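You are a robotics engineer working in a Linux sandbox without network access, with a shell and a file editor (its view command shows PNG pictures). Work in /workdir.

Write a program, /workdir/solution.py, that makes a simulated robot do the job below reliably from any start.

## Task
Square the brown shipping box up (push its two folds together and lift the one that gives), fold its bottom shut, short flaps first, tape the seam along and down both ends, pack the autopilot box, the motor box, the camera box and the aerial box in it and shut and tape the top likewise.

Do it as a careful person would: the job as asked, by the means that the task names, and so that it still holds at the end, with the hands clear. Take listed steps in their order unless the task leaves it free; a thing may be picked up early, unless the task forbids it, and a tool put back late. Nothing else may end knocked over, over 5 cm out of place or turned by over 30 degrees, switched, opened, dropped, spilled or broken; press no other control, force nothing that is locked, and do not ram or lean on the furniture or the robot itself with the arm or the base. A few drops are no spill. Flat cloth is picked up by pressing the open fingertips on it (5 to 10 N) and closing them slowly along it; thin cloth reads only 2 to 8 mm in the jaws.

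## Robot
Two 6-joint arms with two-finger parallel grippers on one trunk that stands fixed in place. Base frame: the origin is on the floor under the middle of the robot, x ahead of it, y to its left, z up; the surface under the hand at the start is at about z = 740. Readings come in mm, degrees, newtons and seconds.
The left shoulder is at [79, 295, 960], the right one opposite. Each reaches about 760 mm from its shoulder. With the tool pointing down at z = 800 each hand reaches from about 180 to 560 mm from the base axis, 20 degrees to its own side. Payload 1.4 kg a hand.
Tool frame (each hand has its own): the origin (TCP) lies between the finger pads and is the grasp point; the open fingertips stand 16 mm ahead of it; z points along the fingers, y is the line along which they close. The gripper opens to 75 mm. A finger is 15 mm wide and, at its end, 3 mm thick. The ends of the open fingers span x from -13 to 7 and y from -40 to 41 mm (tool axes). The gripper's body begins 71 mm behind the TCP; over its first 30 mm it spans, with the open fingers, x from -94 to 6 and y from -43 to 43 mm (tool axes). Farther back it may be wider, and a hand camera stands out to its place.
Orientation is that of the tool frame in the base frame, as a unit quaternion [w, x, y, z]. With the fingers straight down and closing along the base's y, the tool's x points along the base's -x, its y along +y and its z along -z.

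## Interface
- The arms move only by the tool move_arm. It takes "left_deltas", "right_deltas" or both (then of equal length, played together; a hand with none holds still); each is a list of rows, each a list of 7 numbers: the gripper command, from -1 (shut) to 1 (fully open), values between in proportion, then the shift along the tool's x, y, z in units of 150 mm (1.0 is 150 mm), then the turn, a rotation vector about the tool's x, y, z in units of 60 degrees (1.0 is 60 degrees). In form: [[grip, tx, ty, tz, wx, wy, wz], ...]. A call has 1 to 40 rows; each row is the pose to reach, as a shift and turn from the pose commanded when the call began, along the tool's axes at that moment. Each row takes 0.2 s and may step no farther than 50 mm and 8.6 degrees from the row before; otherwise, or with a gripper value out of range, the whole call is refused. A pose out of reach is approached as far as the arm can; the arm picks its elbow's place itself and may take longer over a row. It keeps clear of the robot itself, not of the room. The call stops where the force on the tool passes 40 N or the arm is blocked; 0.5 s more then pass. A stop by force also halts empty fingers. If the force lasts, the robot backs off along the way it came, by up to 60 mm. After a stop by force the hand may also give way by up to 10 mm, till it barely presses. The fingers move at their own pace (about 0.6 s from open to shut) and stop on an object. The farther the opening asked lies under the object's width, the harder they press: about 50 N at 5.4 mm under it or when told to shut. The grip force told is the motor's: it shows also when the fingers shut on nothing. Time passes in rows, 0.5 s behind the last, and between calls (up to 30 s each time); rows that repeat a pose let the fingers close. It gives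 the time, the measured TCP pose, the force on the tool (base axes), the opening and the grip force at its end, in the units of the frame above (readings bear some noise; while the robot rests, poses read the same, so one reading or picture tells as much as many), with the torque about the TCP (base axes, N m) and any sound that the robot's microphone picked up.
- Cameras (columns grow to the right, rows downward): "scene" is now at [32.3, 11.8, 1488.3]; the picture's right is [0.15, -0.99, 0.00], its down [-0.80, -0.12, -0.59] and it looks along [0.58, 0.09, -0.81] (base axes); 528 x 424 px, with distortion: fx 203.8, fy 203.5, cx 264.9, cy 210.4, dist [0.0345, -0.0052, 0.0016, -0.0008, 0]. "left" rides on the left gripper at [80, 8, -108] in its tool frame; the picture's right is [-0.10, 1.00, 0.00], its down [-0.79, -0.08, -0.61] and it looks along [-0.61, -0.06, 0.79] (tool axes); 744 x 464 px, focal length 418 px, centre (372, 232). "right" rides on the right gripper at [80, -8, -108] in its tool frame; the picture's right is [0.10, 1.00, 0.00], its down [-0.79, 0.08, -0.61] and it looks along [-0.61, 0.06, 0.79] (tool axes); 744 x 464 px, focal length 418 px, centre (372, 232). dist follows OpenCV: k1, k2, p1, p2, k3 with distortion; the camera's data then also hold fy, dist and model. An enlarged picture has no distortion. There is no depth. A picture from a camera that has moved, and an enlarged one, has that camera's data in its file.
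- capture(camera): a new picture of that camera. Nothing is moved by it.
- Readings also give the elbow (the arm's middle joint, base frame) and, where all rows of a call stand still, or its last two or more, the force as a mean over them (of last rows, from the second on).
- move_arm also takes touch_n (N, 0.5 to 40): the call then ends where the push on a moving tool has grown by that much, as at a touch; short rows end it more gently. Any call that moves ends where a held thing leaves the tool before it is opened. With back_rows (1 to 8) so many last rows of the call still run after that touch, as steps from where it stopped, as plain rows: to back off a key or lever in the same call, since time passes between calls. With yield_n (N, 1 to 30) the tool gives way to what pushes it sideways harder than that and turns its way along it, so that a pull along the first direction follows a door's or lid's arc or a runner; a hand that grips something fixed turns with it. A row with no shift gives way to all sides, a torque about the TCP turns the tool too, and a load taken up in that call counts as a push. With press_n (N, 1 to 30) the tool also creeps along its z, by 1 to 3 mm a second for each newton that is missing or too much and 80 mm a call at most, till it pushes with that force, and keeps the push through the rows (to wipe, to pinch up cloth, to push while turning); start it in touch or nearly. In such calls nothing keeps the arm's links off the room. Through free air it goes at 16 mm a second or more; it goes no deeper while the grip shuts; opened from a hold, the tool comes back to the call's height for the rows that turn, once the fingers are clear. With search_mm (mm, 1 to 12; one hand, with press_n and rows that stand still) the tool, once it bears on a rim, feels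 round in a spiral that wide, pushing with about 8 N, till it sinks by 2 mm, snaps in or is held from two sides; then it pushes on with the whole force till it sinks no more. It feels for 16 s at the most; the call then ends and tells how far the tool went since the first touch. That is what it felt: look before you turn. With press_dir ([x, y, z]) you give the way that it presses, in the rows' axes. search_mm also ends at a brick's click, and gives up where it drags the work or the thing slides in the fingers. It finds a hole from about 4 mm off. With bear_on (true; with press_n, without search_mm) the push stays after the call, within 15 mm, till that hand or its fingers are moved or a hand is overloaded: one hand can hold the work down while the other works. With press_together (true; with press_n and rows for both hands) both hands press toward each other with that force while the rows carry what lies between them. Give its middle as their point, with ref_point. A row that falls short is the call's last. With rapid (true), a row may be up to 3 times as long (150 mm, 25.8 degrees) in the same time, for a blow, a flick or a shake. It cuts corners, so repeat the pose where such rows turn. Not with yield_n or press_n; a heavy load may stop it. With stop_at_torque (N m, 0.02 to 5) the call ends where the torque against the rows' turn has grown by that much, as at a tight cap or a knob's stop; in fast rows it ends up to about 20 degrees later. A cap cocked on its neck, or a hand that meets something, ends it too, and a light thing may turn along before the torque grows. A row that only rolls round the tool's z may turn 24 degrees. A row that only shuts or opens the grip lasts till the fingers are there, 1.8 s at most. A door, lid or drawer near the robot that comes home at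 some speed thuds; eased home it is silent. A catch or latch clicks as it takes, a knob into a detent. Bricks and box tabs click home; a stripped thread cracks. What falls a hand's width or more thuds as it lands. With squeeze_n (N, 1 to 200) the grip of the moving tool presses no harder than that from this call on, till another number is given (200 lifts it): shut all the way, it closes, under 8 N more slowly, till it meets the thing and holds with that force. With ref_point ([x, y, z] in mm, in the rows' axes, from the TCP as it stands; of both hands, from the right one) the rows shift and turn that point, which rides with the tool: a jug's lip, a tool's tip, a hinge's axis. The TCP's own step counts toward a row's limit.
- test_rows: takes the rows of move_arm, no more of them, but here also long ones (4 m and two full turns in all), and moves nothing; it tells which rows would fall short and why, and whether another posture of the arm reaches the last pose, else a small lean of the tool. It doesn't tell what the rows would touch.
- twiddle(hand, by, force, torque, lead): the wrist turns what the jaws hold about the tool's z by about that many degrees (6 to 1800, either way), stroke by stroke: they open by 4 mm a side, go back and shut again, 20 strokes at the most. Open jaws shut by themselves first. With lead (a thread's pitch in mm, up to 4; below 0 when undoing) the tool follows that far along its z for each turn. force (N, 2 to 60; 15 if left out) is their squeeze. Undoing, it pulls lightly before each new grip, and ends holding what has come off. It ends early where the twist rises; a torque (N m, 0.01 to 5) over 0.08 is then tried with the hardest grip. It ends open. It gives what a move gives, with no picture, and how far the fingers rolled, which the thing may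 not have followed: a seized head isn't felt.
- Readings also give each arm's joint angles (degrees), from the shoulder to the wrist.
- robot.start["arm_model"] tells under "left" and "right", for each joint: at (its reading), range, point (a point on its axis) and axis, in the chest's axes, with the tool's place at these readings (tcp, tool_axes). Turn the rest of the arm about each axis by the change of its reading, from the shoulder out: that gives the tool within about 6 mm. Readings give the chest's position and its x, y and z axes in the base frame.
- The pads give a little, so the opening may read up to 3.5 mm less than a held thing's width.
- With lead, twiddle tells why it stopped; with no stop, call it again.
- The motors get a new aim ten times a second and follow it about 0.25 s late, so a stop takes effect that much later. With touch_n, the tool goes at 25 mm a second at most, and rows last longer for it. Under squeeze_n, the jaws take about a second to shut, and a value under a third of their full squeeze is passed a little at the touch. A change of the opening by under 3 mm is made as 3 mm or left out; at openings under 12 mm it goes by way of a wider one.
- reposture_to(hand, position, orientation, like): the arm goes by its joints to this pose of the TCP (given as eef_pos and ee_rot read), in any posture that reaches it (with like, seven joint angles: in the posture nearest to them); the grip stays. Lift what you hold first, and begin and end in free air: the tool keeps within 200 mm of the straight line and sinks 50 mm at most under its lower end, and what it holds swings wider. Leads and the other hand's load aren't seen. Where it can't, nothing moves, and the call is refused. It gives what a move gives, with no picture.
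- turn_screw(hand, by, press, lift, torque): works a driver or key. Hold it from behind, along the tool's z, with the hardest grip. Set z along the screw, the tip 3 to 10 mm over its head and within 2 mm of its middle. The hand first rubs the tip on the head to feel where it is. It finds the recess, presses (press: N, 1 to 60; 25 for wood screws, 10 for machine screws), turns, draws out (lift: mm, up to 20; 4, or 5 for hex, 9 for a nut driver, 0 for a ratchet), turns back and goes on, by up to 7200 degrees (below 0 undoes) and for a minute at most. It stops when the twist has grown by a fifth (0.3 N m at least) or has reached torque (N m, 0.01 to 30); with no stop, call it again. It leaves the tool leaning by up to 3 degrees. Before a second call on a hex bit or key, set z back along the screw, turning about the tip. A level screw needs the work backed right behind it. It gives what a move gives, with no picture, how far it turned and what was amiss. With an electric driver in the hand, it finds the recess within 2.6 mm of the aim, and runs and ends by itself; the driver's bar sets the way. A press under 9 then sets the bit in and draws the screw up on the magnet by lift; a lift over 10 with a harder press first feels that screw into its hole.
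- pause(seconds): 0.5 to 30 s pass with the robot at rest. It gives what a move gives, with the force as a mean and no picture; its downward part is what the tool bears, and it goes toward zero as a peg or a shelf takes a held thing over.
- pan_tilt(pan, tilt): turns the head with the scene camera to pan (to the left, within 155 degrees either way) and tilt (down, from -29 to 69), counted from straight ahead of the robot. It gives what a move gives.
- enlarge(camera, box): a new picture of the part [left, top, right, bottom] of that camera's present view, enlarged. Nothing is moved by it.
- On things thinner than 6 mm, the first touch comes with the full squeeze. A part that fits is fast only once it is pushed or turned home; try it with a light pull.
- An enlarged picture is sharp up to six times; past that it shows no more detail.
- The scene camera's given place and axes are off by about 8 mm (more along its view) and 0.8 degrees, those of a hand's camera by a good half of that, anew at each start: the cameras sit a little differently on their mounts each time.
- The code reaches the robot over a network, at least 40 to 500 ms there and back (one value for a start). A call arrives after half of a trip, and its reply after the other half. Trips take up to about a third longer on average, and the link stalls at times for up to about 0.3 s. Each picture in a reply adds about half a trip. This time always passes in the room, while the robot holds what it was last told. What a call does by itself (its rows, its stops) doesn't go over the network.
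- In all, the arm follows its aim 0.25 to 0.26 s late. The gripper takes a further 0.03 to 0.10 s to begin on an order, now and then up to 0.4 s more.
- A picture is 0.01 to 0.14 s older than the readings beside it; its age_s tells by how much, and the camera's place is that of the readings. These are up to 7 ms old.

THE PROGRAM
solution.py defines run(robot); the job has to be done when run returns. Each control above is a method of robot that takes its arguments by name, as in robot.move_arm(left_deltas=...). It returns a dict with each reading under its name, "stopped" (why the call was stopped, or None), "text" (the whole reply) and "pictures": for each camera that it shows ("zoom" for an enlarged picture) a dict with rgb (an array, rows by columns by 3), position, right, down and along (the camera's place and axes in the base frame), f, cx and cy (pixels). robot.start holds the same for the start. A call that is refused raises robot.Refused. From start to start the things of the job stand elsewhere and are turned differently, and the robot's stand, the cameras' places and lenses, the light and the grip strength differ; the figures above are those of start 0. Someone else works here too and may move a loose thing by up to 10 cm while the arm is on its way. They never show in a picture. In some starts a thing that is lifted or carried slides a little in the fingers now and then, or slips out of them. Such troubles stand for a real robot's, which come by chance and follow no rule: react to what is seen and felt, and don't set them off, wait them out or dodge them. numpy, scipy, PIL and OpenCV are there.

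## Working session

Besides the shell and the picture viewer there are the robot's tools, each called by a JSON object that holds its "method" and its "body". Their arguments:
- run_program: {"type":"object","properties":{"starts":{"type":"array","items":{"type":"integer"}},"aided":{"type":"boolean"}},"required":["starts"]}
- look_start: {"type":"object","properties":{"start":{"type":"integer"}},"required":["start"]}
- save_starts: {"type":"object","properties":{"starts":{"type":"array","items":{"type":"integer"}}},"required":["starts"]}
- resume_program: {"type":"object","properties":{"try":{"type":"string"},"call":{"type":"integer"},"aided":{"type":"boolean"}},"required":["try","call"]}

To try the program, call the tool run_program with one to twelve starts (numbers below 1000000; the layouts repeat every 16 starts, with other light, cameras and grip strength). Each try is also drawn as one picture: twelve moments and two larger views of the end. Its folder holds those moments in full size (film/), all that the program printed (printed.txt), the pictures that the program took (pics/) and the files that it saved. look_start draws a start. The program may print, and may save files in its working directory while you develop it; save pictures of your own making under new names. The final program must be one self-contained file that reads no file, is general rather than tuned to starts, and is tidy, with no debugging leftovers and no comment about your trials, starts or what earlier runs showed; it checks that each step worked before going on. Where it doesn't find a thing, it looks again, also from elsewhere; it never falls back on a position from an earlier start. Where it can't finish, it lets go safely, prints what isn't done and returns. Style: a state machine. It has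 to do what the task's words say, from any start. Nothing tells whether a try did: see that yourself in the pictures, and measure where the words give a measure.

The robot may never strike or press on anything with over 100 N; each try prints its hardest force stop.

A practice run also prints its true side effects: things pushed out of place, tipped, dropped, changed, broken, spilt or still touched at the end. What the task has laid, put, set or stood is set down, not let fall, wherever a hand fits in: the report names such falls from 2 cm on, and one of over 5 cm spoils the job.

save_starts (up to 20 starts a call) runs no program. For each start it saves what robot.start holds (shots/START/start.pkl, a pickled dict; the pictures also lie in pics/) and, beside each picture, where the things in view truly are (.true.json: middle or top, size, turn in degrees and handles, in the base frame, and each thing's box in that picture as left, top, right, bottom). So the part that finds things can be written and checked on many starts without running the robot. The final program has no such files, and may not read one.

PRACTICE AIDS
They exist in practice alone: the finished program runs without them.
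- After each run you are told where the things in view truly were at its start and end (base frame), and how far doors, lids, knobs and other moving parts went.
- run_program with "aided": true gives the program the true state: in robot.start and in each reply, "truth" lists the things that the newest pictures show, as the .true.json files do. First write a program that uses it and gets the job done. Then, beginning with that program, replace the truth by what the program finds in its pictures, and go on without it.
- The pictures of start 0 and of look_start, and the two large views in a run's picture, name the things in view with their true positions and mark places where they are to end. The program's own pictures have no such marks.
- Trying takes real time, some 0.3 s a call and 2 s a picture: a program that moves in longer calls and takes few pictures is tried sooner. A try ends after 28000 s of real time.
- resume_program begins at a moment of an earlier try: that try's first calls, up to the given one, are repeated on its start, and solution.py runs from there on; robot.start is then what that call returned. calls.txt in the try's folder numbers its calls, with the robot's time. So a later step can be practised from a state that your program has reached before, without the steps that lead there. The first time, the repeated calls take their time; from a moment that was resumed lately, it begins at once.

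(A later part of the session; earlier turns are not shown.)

```bash
cd /workdir && head -c 29000 src/d_job.py
```

```text
    # ------------------------------------------------------------ turning the box over

    def stand(self):
        """Pinches both near short flaps of the lying box and turns it a quarter over, so that they point up."""
        rig, foot, skew = self.rig, WALL / 2 + self.box.form[1], 58 * cos(self.box.form[0])
        lying = self.box.place.moved(0, max(0.0, 445 - self.box.place.x))

        def pinch(angle, pitch, grip=SHUT, lift=0.0):
            place = lying.moved(skew, 0).toward(STANDING, angle / 90)
            turn = rz(place.yaw + 90) @ ry(angle)
            middle = place.at(0, 0, foot * sin(angle) + 77 * cos(angle) + lift)
            return {h: Aim(middle + turn @ (-108, 111 * h.side, -13), turn @ lean(0, 90 - pitch), grip) for h in self.hands}

        def entering(v, inward, heading, pitch, up=0.0):
            return {h: point_aim(lying.at(skew - h.side * (111 - inward), v, 57 + up),
                                 lean(lying.yaw + 90 - heading * h.side, 90 - pitch), gap(50), at=TIP - (0, 25 * h.side, 0))
                    for h in self.hands}

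        self.approach(self.box, entering(-139, -45, 45, 38, 25))
        rig.do(entering(-139, -10, 45, 35))
        rig.settle(*self.hands)
        rig.do(Leg(entering(-139, 17, 45, 35), step=20), Leg(entering(-120, 22, 32, 30), step=15),
               Leg(entering(-110, 24, 20, 27), step=15), Leg(pinch(0, 27, gap(50)), step=12))
        rig.settle(*self.hands, tries=1)
        rig.do(Leg(pinch(0, 27), rows=4))
        if not all(1.0 < h.width < 9 for h in self.hands):
            raise Trouble('a short flap was missed')
        half = self.choose((45, 42, 39, 36), lambda angle: [pinch(angle, 27, lift=3)])
        pitch = self.choose((-12, -15, -18, -21), lambda pitch: [pinch(90, pitch, lift=9), pinch(half, pitch, lift=3)])
        rig.do(*(pinch(angle, 27, lift=3) for angle in (15, 30, half)))
        for h in self.hands:
            rig.do(Leg({h: pinch(half, 27, gap(14), 3)[h]}, rows=3), {h: pinch(half, pitch, gap(14), 3)[h]})
            rig.settle(h, tries=1)
            rig.do(Leg({h: Aim(grip=SHUT)}, rows=3))
        rig.do(*(pinch(angle, pitch, lift=9) for angle in (60, 75, 90)))
        rig.settle(*self.hands, tries=1)
        rig.do(Leg(pinch(90, pitch, lift=-1), step=5), Leg(pinch(90, pitch, gap(30), -1), rows=3),
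               {h: aim.back(50) for h, aim in pinch(90, pitch, gap(30)).items()})
        return 'check_stand'

    def check_stand(self):
        """Tells whether the box stands or still lies."""
        self.recognise((carton, (RIM['bottom'], 0.0, 0.0, 0.0)), (tube, self.box.form))
        return 'check_square' if self.box.shape is tube else 'short_flaps'

    def turn(self):
        """Turns the shut box between two fingertips till both hands reach its end walls."""
        start = self.find_box()
        if abs(start.yaw + 90) < 37:
            return 'turn_over'
        goal = Place(start.x, start.y, max(start.yaw - 45, -63))

        def tips(share, off, up=0.0):
            place = start.toward(goal, share)
            return {self.left: point_aim(place.at(45, 81 + off, 152 + up), lean(place.yaw, 60, -14)),
                    self.right: point_aim(place.at(-80, -81 - off, 152 + up), lean(place.yaw + 90, 40))}

        self.approach(self.box, tips(0, 24, 50))
        self.rig.do(tips(0, 20), *(Leg(tips(share, 0), step=12) for share in (0, 0.3, 0.6, 1)), tips(1, 0),
                    tips(1, 20), tips(1, 24, 50))
        self.box.place = goal
        return 'turn'

    def turn_over(self):
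        """Lifts the shut box by two fingertips, lets it swing round them, and rolls it on till it stands open end up."""
        back, height, ahead = (36, 74, 0) if self.box.shape is tube else (23, 89, 23)
        rig, start, end = self.rig, self.box.place.moved(0, -back), self.packing.moved(0, ahead)
        edge = Place(336, self.packing.y, -90)

        def pins(place, z, pitch, force=PINNING, wide=0.0):
            aims = {}
            for h in self.hands:
                inward, skew = place.R[:, 0] * h.side, h.side * np.clip(-90 - place.yaw, -35, 35) / 1.9
                R = place.R @ rx(pitch + skew) @ ry(-33 * h.side) @ rz(90 + 15 * h.side) @ DOWN
                aims[h] = point_aim(place.at(0, 0, z) - inward * (113 + wide), R, SHUT, (inward + UP * 0.06) * force, CORNER)
            return Leg(aims, step=10 if force else 25)

        self.approach(self.box, pins(start, 150, 38, 0, 28).aims)
        rig.do(pins(start, height, 38, 0, 18))
        rig.settle(*self.hands)
        rig.do(Leg(pins(start, height, 38, 0).aims, step=10), Leg(pins(start, height, 38).aims, rows=3))
        if abs(np.linalg.norm(self.left.point(CORNER) - self.right.point(CORNER)) - 226) > 28:
            raise Trouble('the fingertips do not hold the box')
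        rig.do(pins(start, height + 26, 38), pins(start.toward(edge.moved(0, 20), 0.2), 150, 25), pins(edge.moved(0, 20), 155, 3))
        snap('hang')
        rig.do(*(pins(edge.moved(0, 132 * sin(angle)), 132 * cos(angle), 3 - angle / 8) for angle in (10, 22, 34, 45)))
        snap('roll')
        rig.do(pins(end, height + 2, 0), pins(end, height + 2, 0), Leg(pins(end, height + 2, 0, 0).aims, rows=2),
               Leg(pins(end, height + 8, 0, 0, 35).aims, step=15))
        self.box.place = self.packing
        return 'check_over'

    def check_over(self):
        """The box has been turned over if its shady inside shows. Else it shows its tape, or it lies on a wall."""
        upright = RIM['top'], 0.0, 0.0, 0.0
        self.recognise((carton, (RIM['bottom'], 90.0, 90.0, 90.0)))
        if self.tape_seen() > 0.5:
            return 'turn'
        view = self.look_for(self.box, self.box.solids()[0], 40)
        light = np.median(view.sample(view.light, self.box.place.all(grid(range(-80, 81, 8), range(15, 61, 5), RIM['bottom']))))
        log('   inside', light)
        if light > -0.55:
            self.recognise((carton, upright), (tube, (90.0, CARD)))
        if self.box.shape is tube:
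            return 'turn_over'
        self.end, self.box.form = 'top', upright
        return 'spread'

    def on_flap(self, place, side, angle, spot, tilt, grip, press=0.0):
        """The left jaws across a long flap that is turned in by an angle, at a spot along it and off its hinge."""
        turn = place.R @ rx(side * angle)
        point = place.at(0, 75 * side, self.box.form[0] - 0.5) + turn @ (spot[0], 0, spot[1])
        return Aim(point, turn @ lean(0, tilt), grip, -UP * press)

    def slide(self, goal):
        """Slides and turns the standing box by its right long flap."""
        h, rig, start, angle = self.left, self.rig, self.box.place, self.box.form[2]

        def pinch(tilt, share, grip, out=0.0, up=0.0):
            return {h: self.on_flap(start.toward(goal, share), -1, angle, (-30, 56 + out), tilt, grip).shifted(UP * up)}

        above = 42, 22 + 60 * abs(sin(angle))
        tilt = self.choose((40, 46, 52, 58, 34), lambda tilt: [pinch(tilt, s, SHUT, *z) for s in (0, 1) for z in ((), above)])
        pinch = partial(pinch, tilt)
        self.approach(self.box, pinch(0, gap(50), *above))
        rig.do(pinch(0, gap(50), 42), Leg(pinch(0, gap(50)), step=20))
        rig.settle(h, tries=2)
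        rig.do(Leg(pinch(0, SHUT), rows=4), *(Leg(pinch(share, SHUT, 2), step=15) for share in (0.3, 0.6, 1)), pinch(1, SHUT))
        rig.settle(h, tries=2)
        rig.do(Leg(pinch(1, gap(46)), rows=3), pinch(1, gap(46), 42), pinch(1, gap(46), *above))
        self.box.place = goal

    def bring_home(self, loose=()):
        """Tells whether the box stands where both hands reach its flaps, and slides it there if not."""
        home = STANDING if self.end == 'bottom' else self.packing
        if self.find_box(loose).near(home, 42, 14):
            return True
        self.slide(home)
        return False

    def spread(self):
        """Bends the long flaps out a little, against each other: one that leans in would stop the short flaps."""
        if not self.bring_home():
            return 'spread'
        place, rim = self.box.place, self.box.form[0]

        def push(angle, force=0.0, up=0.0):
            aims = {}
            for h in self.hands:
                outward = -h.side * place.R[:, 1]
                tip = place.at(0, 0, rim + 58 * cos(angle) + up) + outward * (69 + 58 * sin(angle))
                aims[h] = point_aim(tip, lean(bearing(place.R[:, 0] * h.side) + 20 * h.side, 42), SHUT, outward * force)
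            return aims

        self.approach(self.box, push(-15, up=50))
        self.rig.do(Leg(push(-15), step=20), Leg(push(0), step=10), Leg(push(14, 2.5), step=6))
        self.rig.wait(3)
        snap('spread')
        self.rig.do(Leg(push(-10), step=15), push(-15, up=50))
        return 'short_flaps' if self.end == 'bottom' else 'pack'

    def swivel(self):
        """Brings the box to where both hands can work along its seam."""
        if self.box.form[2] > 80:
            return 'hold'
        unsure = tuple(10 * (5 < angle < 38) for angle in self.box.form[2:])
        if self.find_box((0, 0) + unsure).near(self.taping[self.end], 16, 6):
            return 'long_flaps'
        self.slide(self.taping[self.end])
        return 'swivel'

    # ------------------------------------------------------------ folding the flaps

    def short_flaps(self):
        """Pushes both short flaps in at once, far enough that they stay down."""
        if not self.bring_home((0, 15, 0, 0)):
            return 'short_flaps'
        rig, place, rim, most = self.rig, self.box.place, self.box.form[0], 152 if self.end == 'bottom' else 145

        def push(angle, share=1.0, off=3.0, radius=59.0):
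            aims = {}
            for h in self.hands:
                inward = place.R[:, 0] * h.side
                along, across = inward * sin(angle) + UP * cos(angle), inward * cos(angle) - UP * sin(angle)
                tip = place.at(0, 23, rim - 4) - inward * 108 + along * radius - across * off
                R = lean(bearing(inward), np.interp(angle, [0, 90, 135, 160], [50, 33, 20, 14]), 15 * h.side)
                aims[h] = point_aim(tip, R, SHUT, across * share * crease(angle) / radius)
            return aims

        self.approach(self.box, push(0, 0, 50, 62))
        rig.do(push(0, 0, 18))
        rig.settle(*self.hands)
        for angle in (0, 18, 36, 54, 72, 92, 112, 133, most):
            rig.do(Leg(push(angle), step=12))
            following = all(np.linalg.norm(h.error()) < 23 for h in self.hands)
            if not following:
                break
            for h in self.hands:
                h.correct(0.4, 2.5)
        else:
            rig.wait(4)
        snap()
        for h in self.hands:
            h.bias = np.zeros(6)
        rig.do(*(push(a, share) for a, share in ((120, 0.5), (90, 0), (50, 0)) if a < angle), push(15, 0, 20, 85))
        self.box.reform(1, 0.6 * angle)
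        return 'ready_gun' if following else 'spread'

    def long_flaps(self):
        """Pinches each long flap at its near end and creases it, bearing down so that the box does not tip."""
        h, rig = self.left, self.rig

        def tilted(tilt, angle, grip, back=0.0, press=0.0):
            aim = self.on_flap(self.box.place, side, angle, (-104, 51), tilt, grip, press)
            return {h: aim.back(back) if back else aim}

        for index, side, tilts in ((2, -1, range(72, 53, -2)), (3, 1, range(80, 57, -2))):
            rest = self.box.form[index]
            if rest > 38:
                continue
            ends = (rest, SHUT, 46), (42, SHUT, 46), (74, SHUT)
            pinch = partial(tilted, self.choose(tilts, lambda tilt: [tilted(tilt, *end) for end in ends]))
            self.approach(self.box, pinch(rest, gap(48), 46))
            rig.do(Leg(pinch(rest, gap(48)), step=20))
            rig.settle(h, tries=2)
            rig.do(Leg(pinch(rest, SHUT), rows=4))
            if not 1.0 < h.width < 9:
                raise Trouble('a long flap was missed')
            self.box.reform(index, 22.0)
            rig.do(*(pinch(angle, SHUT, press=press) for angle, press in zip(np.linspace(rest, 74, 4), (4, 8, 8, 8))))
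            rig.wait(4)
            snap()
            creased = h.width > 1.0 and h.error()[2] < 28
            rig.do(pinch(42, SHUT, press=6), Leg(pinch(42, SHUT), rows=2), Leg(pinch(42, gap(19)), rows=3), pinch(42, gap(19), 46))
            if not creased:
                raise Trouble('a long flap was not creased')
            self.box.reform(index, 42.0)
        return 'hold'

    def hold(self):
        """Presses both long flaps shut under the spread fingers of the left hand."""
        h, rig, place, rim = self.left, self.rig, self.find_box(), self.box.form[0]
        if self.box.form[2] > 80 and self.tape_seen() < 0.25:
            self.box.form = (rim, 90.0, 50.0, 50.0)
            place = self.find_box()

        def press(z, opening, force):
            return {h: point_aim(place.at(-56, 0, rim + 1.5 + z), lean(place.yaw, 40), gap(opening), -UP * force)}

        self.approach(self.box, press(90, 75, 0))
        rig.do(press(55, 75, 0))
        rig.settle(h)
        rig.do(Leg(press(38, 75, 5), step=10), Leg(press(24, 58, 12), step=7), Leg(press(3, 46, 18), step=7),
               Leg(press(3, 46, 18), rows=3))
        if abs(h.error()[2]) > 14:
            raise Trouble('the long flaps do not shut')
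        self.box.form = (rim, 90.0, 90.0, 90.0)
        self.glance(self.box)
        return 'tape'

    # ------------------------------------------------------------ the tape gun

    @staticmethod
    def gun_aim(place, jaws, grip):
        return Aim(place.at(*HANDLE + UP * GUN_MIDDLE), place.R @ jaws, grip)

    def take_gun(self, jaws):
        h, rig = self.right, self.rig
        down = self.gun_aim(self.gun.place, jaws, gap(60))
        self.approach(self.gun, {h: down.back(60)})
        rig.settle(h)
        rig.do(Leg({h: down}, step=18))
        rig.settle(h, tries=2)
        if h.error()[2] < 9:
            rig.do(Leg({h: Aim(grip=SHUT)}, rows=4))
        if not 16 < h.width < 28:
            rig.do(Leg({h: Aim(grip=gap(60))}, rows=3), {h: down.back(60)})
            raise Trouble('the tape gun was missed')
        parts = vec([*ROLL, 50], [*ROLLER, 20], [105, -30, 0, 30], [-140, -17, 0, 20], [-95, -17, 0, 20])
        h.bear(5.5, vec(55, 17, 0) @ jaws, np.c_[(parts[:, :3] - HANDLE) @ jaws, parts[:, 3]])
        self.held, self.gun_jaws = self.gun, jaws
        rig.do(Leg({h: down.shifted(UP * 40, SHUT)}, rows=3))

    def leave_gun(self, place):
        h, rig = self.right, self.rig
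        down = self.gun_aim(place, self.gun_jaws, SHUT)
        self.travel({h: down.shifted(UP * 40)})
        rig.settle(h, tries=1)
        rig.do(Leg({h: down}, step=8))
        h.bear()
        self.gun.place, self.held = place, None
        rig.do(Leg({h: down}, rows=2), Leg({h: Aim(grip=gap(60))}, rows=3), {h: down.back(70, gap(60))})
        self.stand_aside(h)

    def move_gun(self, goal):
        """Carries the gun to a place or, if it lies out of the hand's grasp, drags it nearer by its roll."""
        h, rig, place = self.right, self.rig, self.gun.place

        def leeway(jaws):
            return h.leeway(*(self.gun_aim(p, jaws, SHUT).shifted(UP * z) for p in (place, goal) for z in (0, 46)))

        def tip(tilt, share, z, press=0.0):
            point = place.at(*ROLL + UP * (2 * GUN_MIDDLE + z)) + way * share
            return {h: point_aim(point, lean(h.azimuth(point), tilt), SHUT, press * (0.55 * unit(way) - UP))}

        jaws = max(CARRYING, key=lambda jaws: min(leeway(jaws), 8))
        if leeway(jaws) > -3:
            self.take_gun(jaws)
            self.leave_gun(goal)
            return
        way = goal.at(*ROLL) - place.at(*ROLL)
        way = way * min(1.0, 130 / np.linalg.norm(way))
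        tip = partial(tip, self.choose(range(10, 65, 6), lambda tilt: [tip(tilt, s, z) for s in (0, 1) for z in (0, 40)]))
        self.approach(self.gun, tip(0, 40))
        rig.do(tip(0, 16), Leg(tip(0, -6, 2), step=5), Leg(tip(1, -6, 9), step=10), Leg(tip(1, -6), rows=2), tip(1, 40))

    def gun_at(self, place, mm, deg):
        self.park(self.right)
        return self.locate(self.gun).near(place, mm, deg)

    def ready_gun(self):
        """Lays the gun so that it can be taken for taping."""
        if self.gun_at(GUN_REST, 40, 14):
            return 'swivel'
        self.move_gun(GUN_REST)
        return 'ready_gun'

    def stow_gun(self):
        if self.gun_at(self.gun_home, 25, 12):
            return 'finish'
        self.move_gun(self.gun_home)
        return 'stow_gun'

    # ------------------------------------------------------------ taping

    def roller_aim(self, spot, pitch, push=(0, 0, 0)):
        """The gun's roller at a spot, counted from the middle of the box's top, the gun pitched down by an angle."""
        place = self.box.place
        point = place.at(*spot + vec(0, self.drift + self.steer, self.box.form[0] + 1.5))
        aim = point_aim(point, place.R @ ry(pitch) @ rx(90) @ HUNG, SHUT, place.R @ push, self.roller)
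        return {self.right: aim, **self.pinning(push[0])}

    def pinning(self, against=0.0):
        """The aim of the left fingertip, if it pins the box against a push of the roller."""
        return {self.left: self.pin.shifted(0, push=self.box.place.R @ (-0.5 * against, 0, -7 - 0.8 * against))} if self.pin else {}

    def eased(self, h):
        return Leg({**self.pinning(), h: h.aim.shifted(0)}, rows=2)

    def lateness(self, stretch):
        """How much later than thought the roller meets the box: the gun sits otherwise in the hand, or the box has slid."""
        h, R = self.right, self.box.place.R
        late = h.error() @ R @ stretch.inward
        if late > 14 and self.pin and self.rips:
            self.drift, self.force = self.drift + h.error() @ R[:, 1], self.force - 1.5
        self.roller, self.yielded = self.roller - h.R.T @ R @ stretch.inward * late, self.yielded + late
        if abs(self.yielded) > 48:
            raise Trouble('the roller does not find the box')
        return late

    def progress(self, stretch):
        spot = self.box.place.local(self.right.point(self.roller)) - UP * (self.box.form[0] + 1.5)
        return (spot - stretch.start) @ stretch.ahead

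    def press_roller(self, stretch, along, *before, share=1.0):
        """Presses the roller on a spot of a stretch, and tells whether the tape was heard to take."""
        if not self.rig.go(*before, self.roller_aim(*stretch.spot(along), share * self.force * stretch.inward)):
            raise Trouble('the tape gun is held up')
        self.rolled = along
        return 'rip' in self.rig.heard

    def set_roller(self, stretch, along):
        """Lifts the roller and presses it on again."""
        h, self.steer = self.right, 0.0
        lifted = h.aim.shifted(-14 * self.box.place.R @ stretch.inward)
        return self.press_roller(stretch, along, self.eased(h), {h: lifted}, Leg(self.roller_aim(*stretch.spot(along, 14)), rows=2),
                                 Leg(self.roller_aim(*stretch.spot(along)), step=8))

    def land(self, stretch):
        """Sets the roller on the start of a stretch, feeling where the box is while the push grows."""
        self.stretch, self.force = stretch, stretch.force
        self.rips, self.ripped_at, self.steer, self.yielded = 0, -2.0, 0.0, 0.0
        self.rig.do(self.eased(self.right), self.roller_aim(*stretch.spot(0, 22)))
        self.rig.settle(self.right, tries=2)
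        for k, share in enumerate((0.36, 0.66, 1, 1, 1)):
            touch = [] if k else [Leg(self.roller_aim(*stretch.spot(0)), step=8)]
            self.rips += self.press_roller(stretch, 0, *touch, share=share)
            if abs(self.lateness(stretch)) < 4 and share == 1:
                return

    def seek(self, stretch, along):
        """Sets the roller down beside its line till the tape takes, and then nearer to the middle of the tape's bed."""
        first = self.drift
        for k, drift in enumerate((0,) * bool(self.rips) + stretch.beside):
            self.drift, self.force = first + drift, min(self.force + 1, ROLLING)
            spot = min(along + k, stretch.length - 3)
            if self.set_roller(stretch, spot):
                self.drift += 11 * np.sign(drift)
                self.rips, self.ripped_at = self.rips + 1 + (drift and self.set_roller(stretch, spot)), spot - 2
                return
            if self.right.error() @ self.box.place.R @ stretch.inward > 14:
                break
        self.drift = first
        raise Trouble('the tape does not take')

    def roll(self, stretch, rips):
        """Rolls on along a stretch till so many rips of the unwinding tape have been heard on it, or its last one."""
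        while self.rips < rips and self.ripped_at < stretch.length - RIP:
            due = min(self.ripped_at + RIP + 8, stretch.length + 5)
            if not self.rips or self.progress(stretch) > due:
                self.seek(stretch, due - 2 if self.rips else 0)
            elif self.rolled > self.progress(stretch) + 38:
                raise Trouble('the roller is stuck')
            else:
                if self.press_roller(stretch, self.rolled + 5):
                    self.rips, self.ripped_at = self.rips + 1, self.progress(stretch)
                error = self.right.error() @ self.box.place.R
                if error @ stretch.inward > 12 and stretch is SEAM:
                    return
                self.steer = np.clip(self.steer - 0.3 * (self.steer + error[1]), -12, 12)
                self.lateness(stretch)

    def tape(self):
        """Takes the gun, feels with it for the top of the box, and tapes up the far wall."""
        self.take_gun(TAKEN)
        self.roller, self.drift = (ROLLER - HANDLE) @ HUNG, -5.0
        self.travel(self.roller_aim(*BRINK.spot(0, 45)))
        self.land(BRINK)
        self.rig.do(self.eased(self.right), self.roller_aim(*BRINK.spot(0, 26)), self.roller_aim((152, 0, 30), 85))
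        self.rig.snaps = 0
        self.land(FAR_WALL)
        self.drift += 7 * bool(self.rips)
        self.roll(FAR_WALL, 3)
        self.roller = self.roller + GIVE * self.right.R.T @ self.box.place.R @ FAR_WALL.inward
        self.rig.do(self.eased(self.right), self.roller_aim((138, 0, -4), 85), self.roller_aim((132, 0, 34), 85))
        return 'tape_seam'

    def tape_seam(self):
        """Tapes along the seam; the left hand lets go once the tape holds the flaps."""
        left, place = self.left, self.box.place
        self.land(SEAM)
        self.roll(SEAM, 5)
        self.rig.do(self.eased(left), {left: left.aim.shifted(place.R @ (-45, 25, 25))},
                    {left: left.aim.shifted(place.R @ (-125, 135, 75), SHUT)})
        self.stand_aside(left)
        self.roll(SEAM, 12)
        return 'tape_end'

    def tape_end(self):
        """Pins the box, tapes down the near wall, and tips the gun till its blade cuts the tape."""
        left, right, rig, place = self.left, self.right, self.rig, self.box.place
        pin = point_aim(place.at(-30, 38, self.box.form[0] + 1.5), lean(place.yaw - 68, 55) @ rz(-45))
        self.steer = 0.0
        rig.do(self.eased(right), {right: right.aim.shifted(place.R @ (-10, 0, 16))}, self.roller_aim((-146, -12, 26), 32),
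               self.roller_aim(*NEAR_WALL.spot(0, 22)))
        self.travel({left: pin.shifted(UP * 30)})
        rig.settle(left, tries=1)
        self.pin = pin
        rig.go(Leg({left: pin}, step=10), self.pinning())
        self.land(NEAR_WALL)
        self.roll(NEAR_WALL, 3)
        snap('near')
        self.whole, spot = not rig.snaps, NEAR_WALL.spot(self.progress(NEAR_WALL) + 3)[0]
        for pitch in (45, 52, 58):
            if not rig.snaps:
                rig.do(self.roller_aim(spot, pitch, (4, 0, 0)))
        rig.do(self.eased(right), self.roller_aim(spot + (-32, 0, 5), 42))
        self.pin = None
        rig.do(Leg({left: pin}, rows=3), {left: pin.shifted(UP * 30)})
        self.stand_aside(left)
        rig.do(self.roller_aim((-152, 0, 45), 50))
        self.stretch = None
        return 'check_tape'

    def check_tape(self):
        """Puts the gun down. The tape must show all along the seam, and not have snapped before it was cut."""
        if self.held:
            self.leave_gun(GUN_REST)
        self.find_box()
        if not self.whole or self.tape_seen() < 0.95:
            return 'ready_gun'
        return 'turn' if self.end == 'bottom' else 'stow_gun'

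    def tape_seen(self):
        """The share of the seam that shows the tape's colour."""
        view = self.look_for(self.box, self.box.solids()[0], 40)
        spots = grid(range(-100, 101, 4), range(-10, 11, 4), self.box.form[0] + CARD)
        shares = view.sample(view.any('orange'), self.box.place.all(spots)).mean(axis=1)
        log('   taped', ''.join(str(int(s * 9)) for s in shares))
        return np.mean(shares > 0.4)

    # ------------------------------------------------------------ packing

    def pack(self):
        """Puts the next small box in."""
        if not self.loose:
            return 'short_flaps'
        h, rig, item = self.left, self.rig, self.loose[0]
        self.park()
        place = self.locate(self.box)
        if not place.near(self.packing, 24, 7):
            self.slide(self.packing)
            return 'pack'
        grasp = self.packing_grasp(item, self.locate(item), self.blocks(item))
        if not grasp or item.misses > 1:
            if not (self.shift(item, [self.box.block()]) or self.fetch(item)):
                raise Trouble('the %s box cannot be reached' % item.name)
            return 'pack'
        self.pick(item, grasp)
        u, v, tilt, side, along = PACKING[item.name]

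        def over(share, up):
            turn = place.R @ rx(side * share)
            middle = place.at(u - 8 * np.sign(u) * (1 - share), v * share, 2 * CARD + up + item.form[1] / 2 * abs(sin(side * share)))
            return Aim(middle - shift + turn @ (along, 0, grasp.point[2]), turn @ lean(0, max(tilt, (up - 140) / 3)), SHUT)

        shift = np.zeros(3)
        self.approach(self.box, {h: over(0.3, 195)})
        rig.settle(h)
        shift = self.sight_held(item, grasp)
        way = [over(0.3, 188), over(0.45, 125), over(1, 58)]
        try:
            rig.do(*(Leg({h: aim}, step=18) for aim in way))
            rig.settle(h, tries=1)
            rig.do(Leg({h: over(1, 14)}, step=12), Leg({h: over(1, -3)}, step=6))
            snap('in', ['left'])
            if not grasp.holds(h) or h.error()[2] > 18:
                raise Trouble('the %s box does not get to the floor' % item.name)
        except Trouble:
            self.relax()
            rig.go(*(Leg({h: aim}, step=15) for aim in way[::-1] if aim.p[2] > h.aim.p[2] or aim is way[0]))
            raise
        h.bear()
        self.held, wide = None, gap(grasp.width + 9)
        self.loose.remove(item)
        rig.do(Leg({h: Aim(grip=wide)}, rows=3), Leg({h: over(1, 42).shifted(0, wide)}, step=12),
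               Leg({h: over(0.4, 110).shifted(0, gap(20))}, step=20), {h: over(0.3, 190).shifted(0, gap(20))}, squeeze_n=FIRM)
        snap('out', ['left'])
        log('   items', {k[:3]: (np.round(place.local(vec(*t['centre']))), round(wrap(t['yaw'] - place.yaw, 180))) for k, t in DEV['truth'].items() if k.endswith(' box') and abs(t['centre'][1]) < 150})
        return 'pack'

    def finish(self):
        """Takes the hands clear, and makes sure that the tape still holds."""
        self.park()
        self.locate(self.box)
        return None if self.tape_seen() > 0.9 else 'ready_gun'
```

```bash
cd /workdir && tail -c +29001 src/d_job.py; cat dev/z_dev.py; cat dev/ed.py
```

```text
# ================================================================ development only
import base64, pickle, re, sys, traceback, zlib
np.set_printoptions(precision=1, suppress=True, linewidth=200)
_LOG, _ST = open('log.txt', 'w'), open('state.txt', 'w')
DEV = dict(n=0, t=0.0, truth={}, reply=None)


def log(*a):
    s = ' '.join(str(x) for x in a)
    print(re.sub(r'-0\b(?!\.\d)', '0', re.sub(r' +', ' ', s.replace('. ', ' ').replace('.]', ']'))).replace('[ ', '['), file=_LOG, flush=True)


class Counted:
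    def __init__(self, robot):
        self._r, self.start, self.Refused = robot, robot.start, robot.Refused

    def __getattr__(self, name):
        def call(**k):
            out = getattr(self._r, name)(**k)
            DEV['n'] += 1; DEV['t'] = out.get('clock', DEV['t']); DEV['reply'] = out
            odd = [l for l in out.get('text', '').splitlines() if re.search('short|reach|clear of|limit|slid|gave way|backed', l) and not out.get('stopped')]
            if odd: log('   TEXT #%d' % DEV['n'], ' | '.join(odd)[:260])
            if 'truth' in out:
                DEV['truth'] = {t['name'].replace('brown shipping box', 'B').replace(' flap', '').replace(' bottom', '_b').replace(' top', '_t'): t for t in out['truth']}
            return out
        return call


def freeze(o):
    if isinstance(o, np.ndarray): return ('nd', o.tolist(), str(o.dtype))
    if isinstance(o, np.generic): return o.item()
    if isinstance(o, (Place, Aim, Thing, Grasp)): return ('obj', type(o).__name__, freeze(vars(o)))
    if isinstance(o, Stretch): return ('fn', next(k for k, v in globals().items() if v is o))
    if callable(o): return ('fn', o.__name__)
    if isinstance(o, dict): return {k: freeze(v) for k, v in o.items()}
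    if isinstance(o, list): return [freeze(v) for v in o]
    if isinstance(o, tuple): return ('tu', [freeze(v) for v in o])
    return o


def thaw(o):
    if isinstance(o, dict): return {k: thaw(v) for k, v in o.items()}
    if isinstance(o, list): return [thaw(v) for v in o]
    if isinstance(o, tuple):
        if o[0] == 'nd': return np.array(o[1], o[2])
        if o[0] == 'fn': return globals()[o[1]]
        if o[0] == 'tu': return tuple(thaw(v) for v in o[1])
        x = object.__new__(globals()[o[1]]); vars(x).update(thaw(o[2])); return x
    return o


def dump(job, state):
    d = dict(job={k: v for k, v in vars(job).items() if k not in ('rig', 'left', 'right', 'hands', 'eye', 'held', 'visits') and not callable(v)},
             held=job.held and job.held.name, hands=[vars(h) for h in job.hands], eye={k: getattr(job.eye, k) for k in ('shift', 'twist', 'tints')})
    print(DEV['n'], state, base64.b64encode(zlib.compress(pickle.dumps(freeze(d), 2))).decode(), file=_ST, flush=True)


def angles():
    return ' '.join('%s=%.0f' % (n[2:].replace(' wall', 'W'), t['now']) for n, t in sorted(DEV['truth'].items()) if abs(t.get('now', 0)) > 2.5 and n not in ('B back wall', 'B right wall'))


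def true_place(thing):
    T = DEV['truth']
    if thing.name == 'shipping box':
        if thing.shape is carton:
            t = T.get('B inside'); b = T.get('B')
            if t: return Place(*t['top'][:2], t['yaw'])
            return None
        t = T.get('B')
    else:
        t = T.get(next((k for k in T if 'tape gun' in k), '') if thing.name == 'tape gun' else thing.name + ' box')
    return t and Place(*t['centre'][:2], t['yaw'])


def instrument(job):
    rig = job.rig
    go, glance, find, cal, tipf = rig.go, job.glance, View.find, job.eye.calibrate, View.fingertip

    def go2(*legs, **k):
        ok = go(*legs, **k)
        fr = [f for f in traceback.extract_stack()[:-1] if f.name not in ('do', 'travel', 'go2', 'approach')][-1]
        used = [h for h in job.hands if any(h in getattr(l, 'aims', l) for l in legs)]
        r = DEV['reply']
        if fr.name == 'press_roller':
            st = sys._getframe(1).f_locals['stretch']; e = job.right.error() @ job.box.place.R
            log('     roll #%d' % DEV['n'], 's%.0f' % job.progress(st), 'e', np.round(e), 'd%.0f%+.0f' % (job.drift, job.steer), 'y%.0f' % job.yielded, 'F', np.round(np.array(r['right_contact_force']) @ job.box.place.R), rig.heard.replace('heard: ', '!'), sys._getframe(3).f_code.co_name if sys._getframe(2).f_code.co_name != 'roll' else '') if rig.heard or sys._getframe(2).f_code.co_name != 'roll' or abs(e @ st.inward) > 3 else 0
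        elif fr.name not in ('settle', 'park', 'stand_aside') or not ok or rig.heard: log('    .%s:%d #%d t%.0f' % (fr.name, fr.lineno, DEV['n'], DEV['t']), *('%s%s e%s r%.0f F%s w%.0f' % (h.name[0].upper(), np.round(h.point(h.aim.at)), np.round(h.error()), np.degrees(Rot.from_matrix(h.R.T @ h.aim.R).magnitude()), np.round(r[h.name + '_contact_force']), h.width) for h in used),
            rig.heard.replace('heard: ', '!'), '' if ok else 'STOP ' + str(rig.stopped)[:200])
        return ok

    def snap(tag='', cams=()):
        job.eye.look(np.concatenate(job.box.solids()), 90)
        r = DEV['reply']
        log('   snap #%d' % DEV['n'], tag, angles(), {k: DEV['truth']['B'].get(k) for k in ('centre', 'yaw', 'tilt')} if 'B' in DEV['truth'] else '', *('q%s T%s' % (np.round(h.q), r[h.name + '_torque']) for h in job.hands if h.name + '_torque' in r))
        for c in cams: rig.robot.capture(camera=c)
        g = DEV['truth'].get('red tape gun')
        if g and job.held is job.gun:
            h = job.right; c, k = (vec(*g['centre']) - h.p) @ h.R, (vec(*g['handles'][0]) - h.p) @ h.R
            log('   gun in tool: centre', np.round(c @ HUNG.T), 'handle', np.round(k @ HUNG.T), 'w', h.width, 'Fg', DEV['reply'].get('right_grasp_force'))
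    globals()['snap'] = snap

    def find2(self, thing, seeds, loose=()):
        out = find(self, thing, seeds, loose)
        DEV['fit'] = out; DEV['agree'] = DEV.get('agree', []) + [round(float(out[0]), 2)]
        return out

    def glance2(thing, *a, **k):
        DEV['agree'] = []
        ok = glance(thing, *a, **k)
        p, t = thing.place, true_place(thing)
        err = 'err(%.0f %.0f %.0f)' % (p.x - t.x, p.y - t.y, wrap(p.yaw - t.yaw, min(thing.period, 180))) if t else ''
        log('  see #%d' % DEV['n'], thing.name.split()[0], 'ok' if ok else 'NO', DEV['agree'], '(%.0f %.0f %.0f)' % (p.x, p.y, p.yaw), np.round(thing.form) if thing is job.box else '', err, angles() if thing is job.box else '')
        return ok

    def confirm2(thing, hand=job.left):
        DEV['agree'] = []; was = thing.place
        try: return confirm(thing)
        finally:
            p, t = DEV['fit'][1], true_place(thing)
            log('  hand #%d' % DEV['n'], thing.name.split()[0], DEV['agree'], 'vs scene (%.0f %.0f %.0f)' % (p.x - was.x, p.y - was.y, wrap(p.yaw - was.yaw, 180)), t and 'err(%.0f %.0f %.0f)' % (p.x - t.x, p.y - t.y, wrap(p.yaw - t.yaw, thing.period)))
    confirm, job.sight = job.sight, confirm2

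    def cal2(s):
        cal(s)
        e = job.eye
        tips = [h.posed(q).point() for v, h, q, px in s]
        res = [(v.pixels(v.origin + (t - v.origin - e.shift) @ e.twist) - px) / v.scale(t) for (v, h, q, px), t in zip(s, tips)]
        pickle.dump([(dict(origin=v.origin, axes=v.axes, f=v.f, centre=v.centre), h.side, q, px) for v, h, q, px in s], open('cal.pkl', 'wb'))
        log('  cal', len(s), 'shift', e.shift, 'twist', np.degrees(Rot.from_matrix(e.twist).as_rotvec()), 'zero', *(h.zero for h in job.hands), 'off', *(h.offset for h in job.hands), 'res', np.round(np.ravel(res)))

    def tip2(self, hand):
        px = tipf(self, hand)
        log('    tip #%d' % DEV['n'], hand.name, px, None if px is None else (px - self.pixels(hand.point())) / self.scale(hand.point()))
        return px

    rig.go, job.glance, View.find, job.eye.calibrate, View.fingertip = go2, glance2, find2, cal2, tip2

    def staged(name, fn):
        def state():
            if name in STOP_AT and DEV.setdefault('seen', {}).get(name, 0) >= STOP_AT[name]:
                dump(job, name); log('== stop before', name, '#%d t%.0f' % (DEV['n'], DEV['t'])); return None
            DEV.setdefault('seen', {})[name] = DEV.get('seen', {}).get(name, 0) + 1
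            dump(job, name); log('== %s #%d t%.0f' % (name, DEV['n'], DEV['t']))
            try:
                return fn()
            except Exception as e:
                log('!! %s' % type(e).__name__, str(e)[:250], [(f.name, f.lineno) for f in traceback.extract_tb(e.__traceback__)][1:])
                if DEV.setdefault('tr', []).append(1) or len(DEV['tr']) > STOP_AT.get('!', 99): return None
                raise
        return state
    for name in STATES:
        if hasattr(job, name): setattr(job, name, staged(name, getattr(job, name)))


STATES = 'calibrate survey clear drag square check_square overbend stand check_stand short_flaps spread ready_gun swivel long_flaps hold tape tape_seam tape_end check_tape turn turn_over check_over pack stow_gun finish let_go'.split()


def run(robot):
    job = Job(Counted(robot)); state = 'calibrate'
    if robot.start.get('clock', 0) > 1:
        R = [(r, thaw(pickle.loads(zlib.decompress(base64.b64decode(r[2]))))) for r in RESUME]
        r, d = min(R, key=lambda r: sum(np.linalg.norm(v['reading'][0] - h.reading[0]) for h, v in zip(job.hands, r[1]['hands'])))
        DEV['n'], state = int(r[0]), r[1]
        vars(job).update(d['job']); vars(job.eye).update(d['eye'])
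        job.held = next((t for t in job.loose + [job.gun, job.box] if t.name == d['held']), None)
        for h, v in zip(job.hands, d['hands']): vars(h).update(v); h.bulk = np.reshape(h.bulk, (-1, 4))
        job.eye.tints.setdefault('left', job.eye.tints['scene']); job.eye.turn(*HEAD)
        if not isinstance(job.taping, dict): job.taping = {'bottom': job.taping, 'top': Place(450, -115, -36)}
        for k, v in vars(Job(robot)).items(): vars(job).setdefault(k, v)
    instrument(job)
    job.run(state)
    log('== end #%d t%.0f' % (DEV['n'], DEV['t']))
A,B,C,D,M,Z='src/a_arm.py','src/b_eye.py','src/c_job.py','src/d_job.py','src/e_main.py','dev/z_dev.py'
import os; os.chdir('/workdir')
def sub(f,a,b):
    s=open(f).read(); assert s.count(a)==1,(f,s.count(a),a); open(f,'w').write(s.replace(a,b))
def fn(f,name,new):
    """replace a method by new text"""
    import re
    s=open(f).read(); m=re.search(r'^( *)(@staticmethod\n *)?def %s\(.*\n'%name,s,re.M); assert m,name
    ind=len(m.group(1)); e=re.search(r'\n+(?= {0,%d}\S)|\Z'%ind,s[m.end():])
    open(f,'w').write(s[:m.start()]+new.strip('\n')+s[m.end()+e.start():])
```

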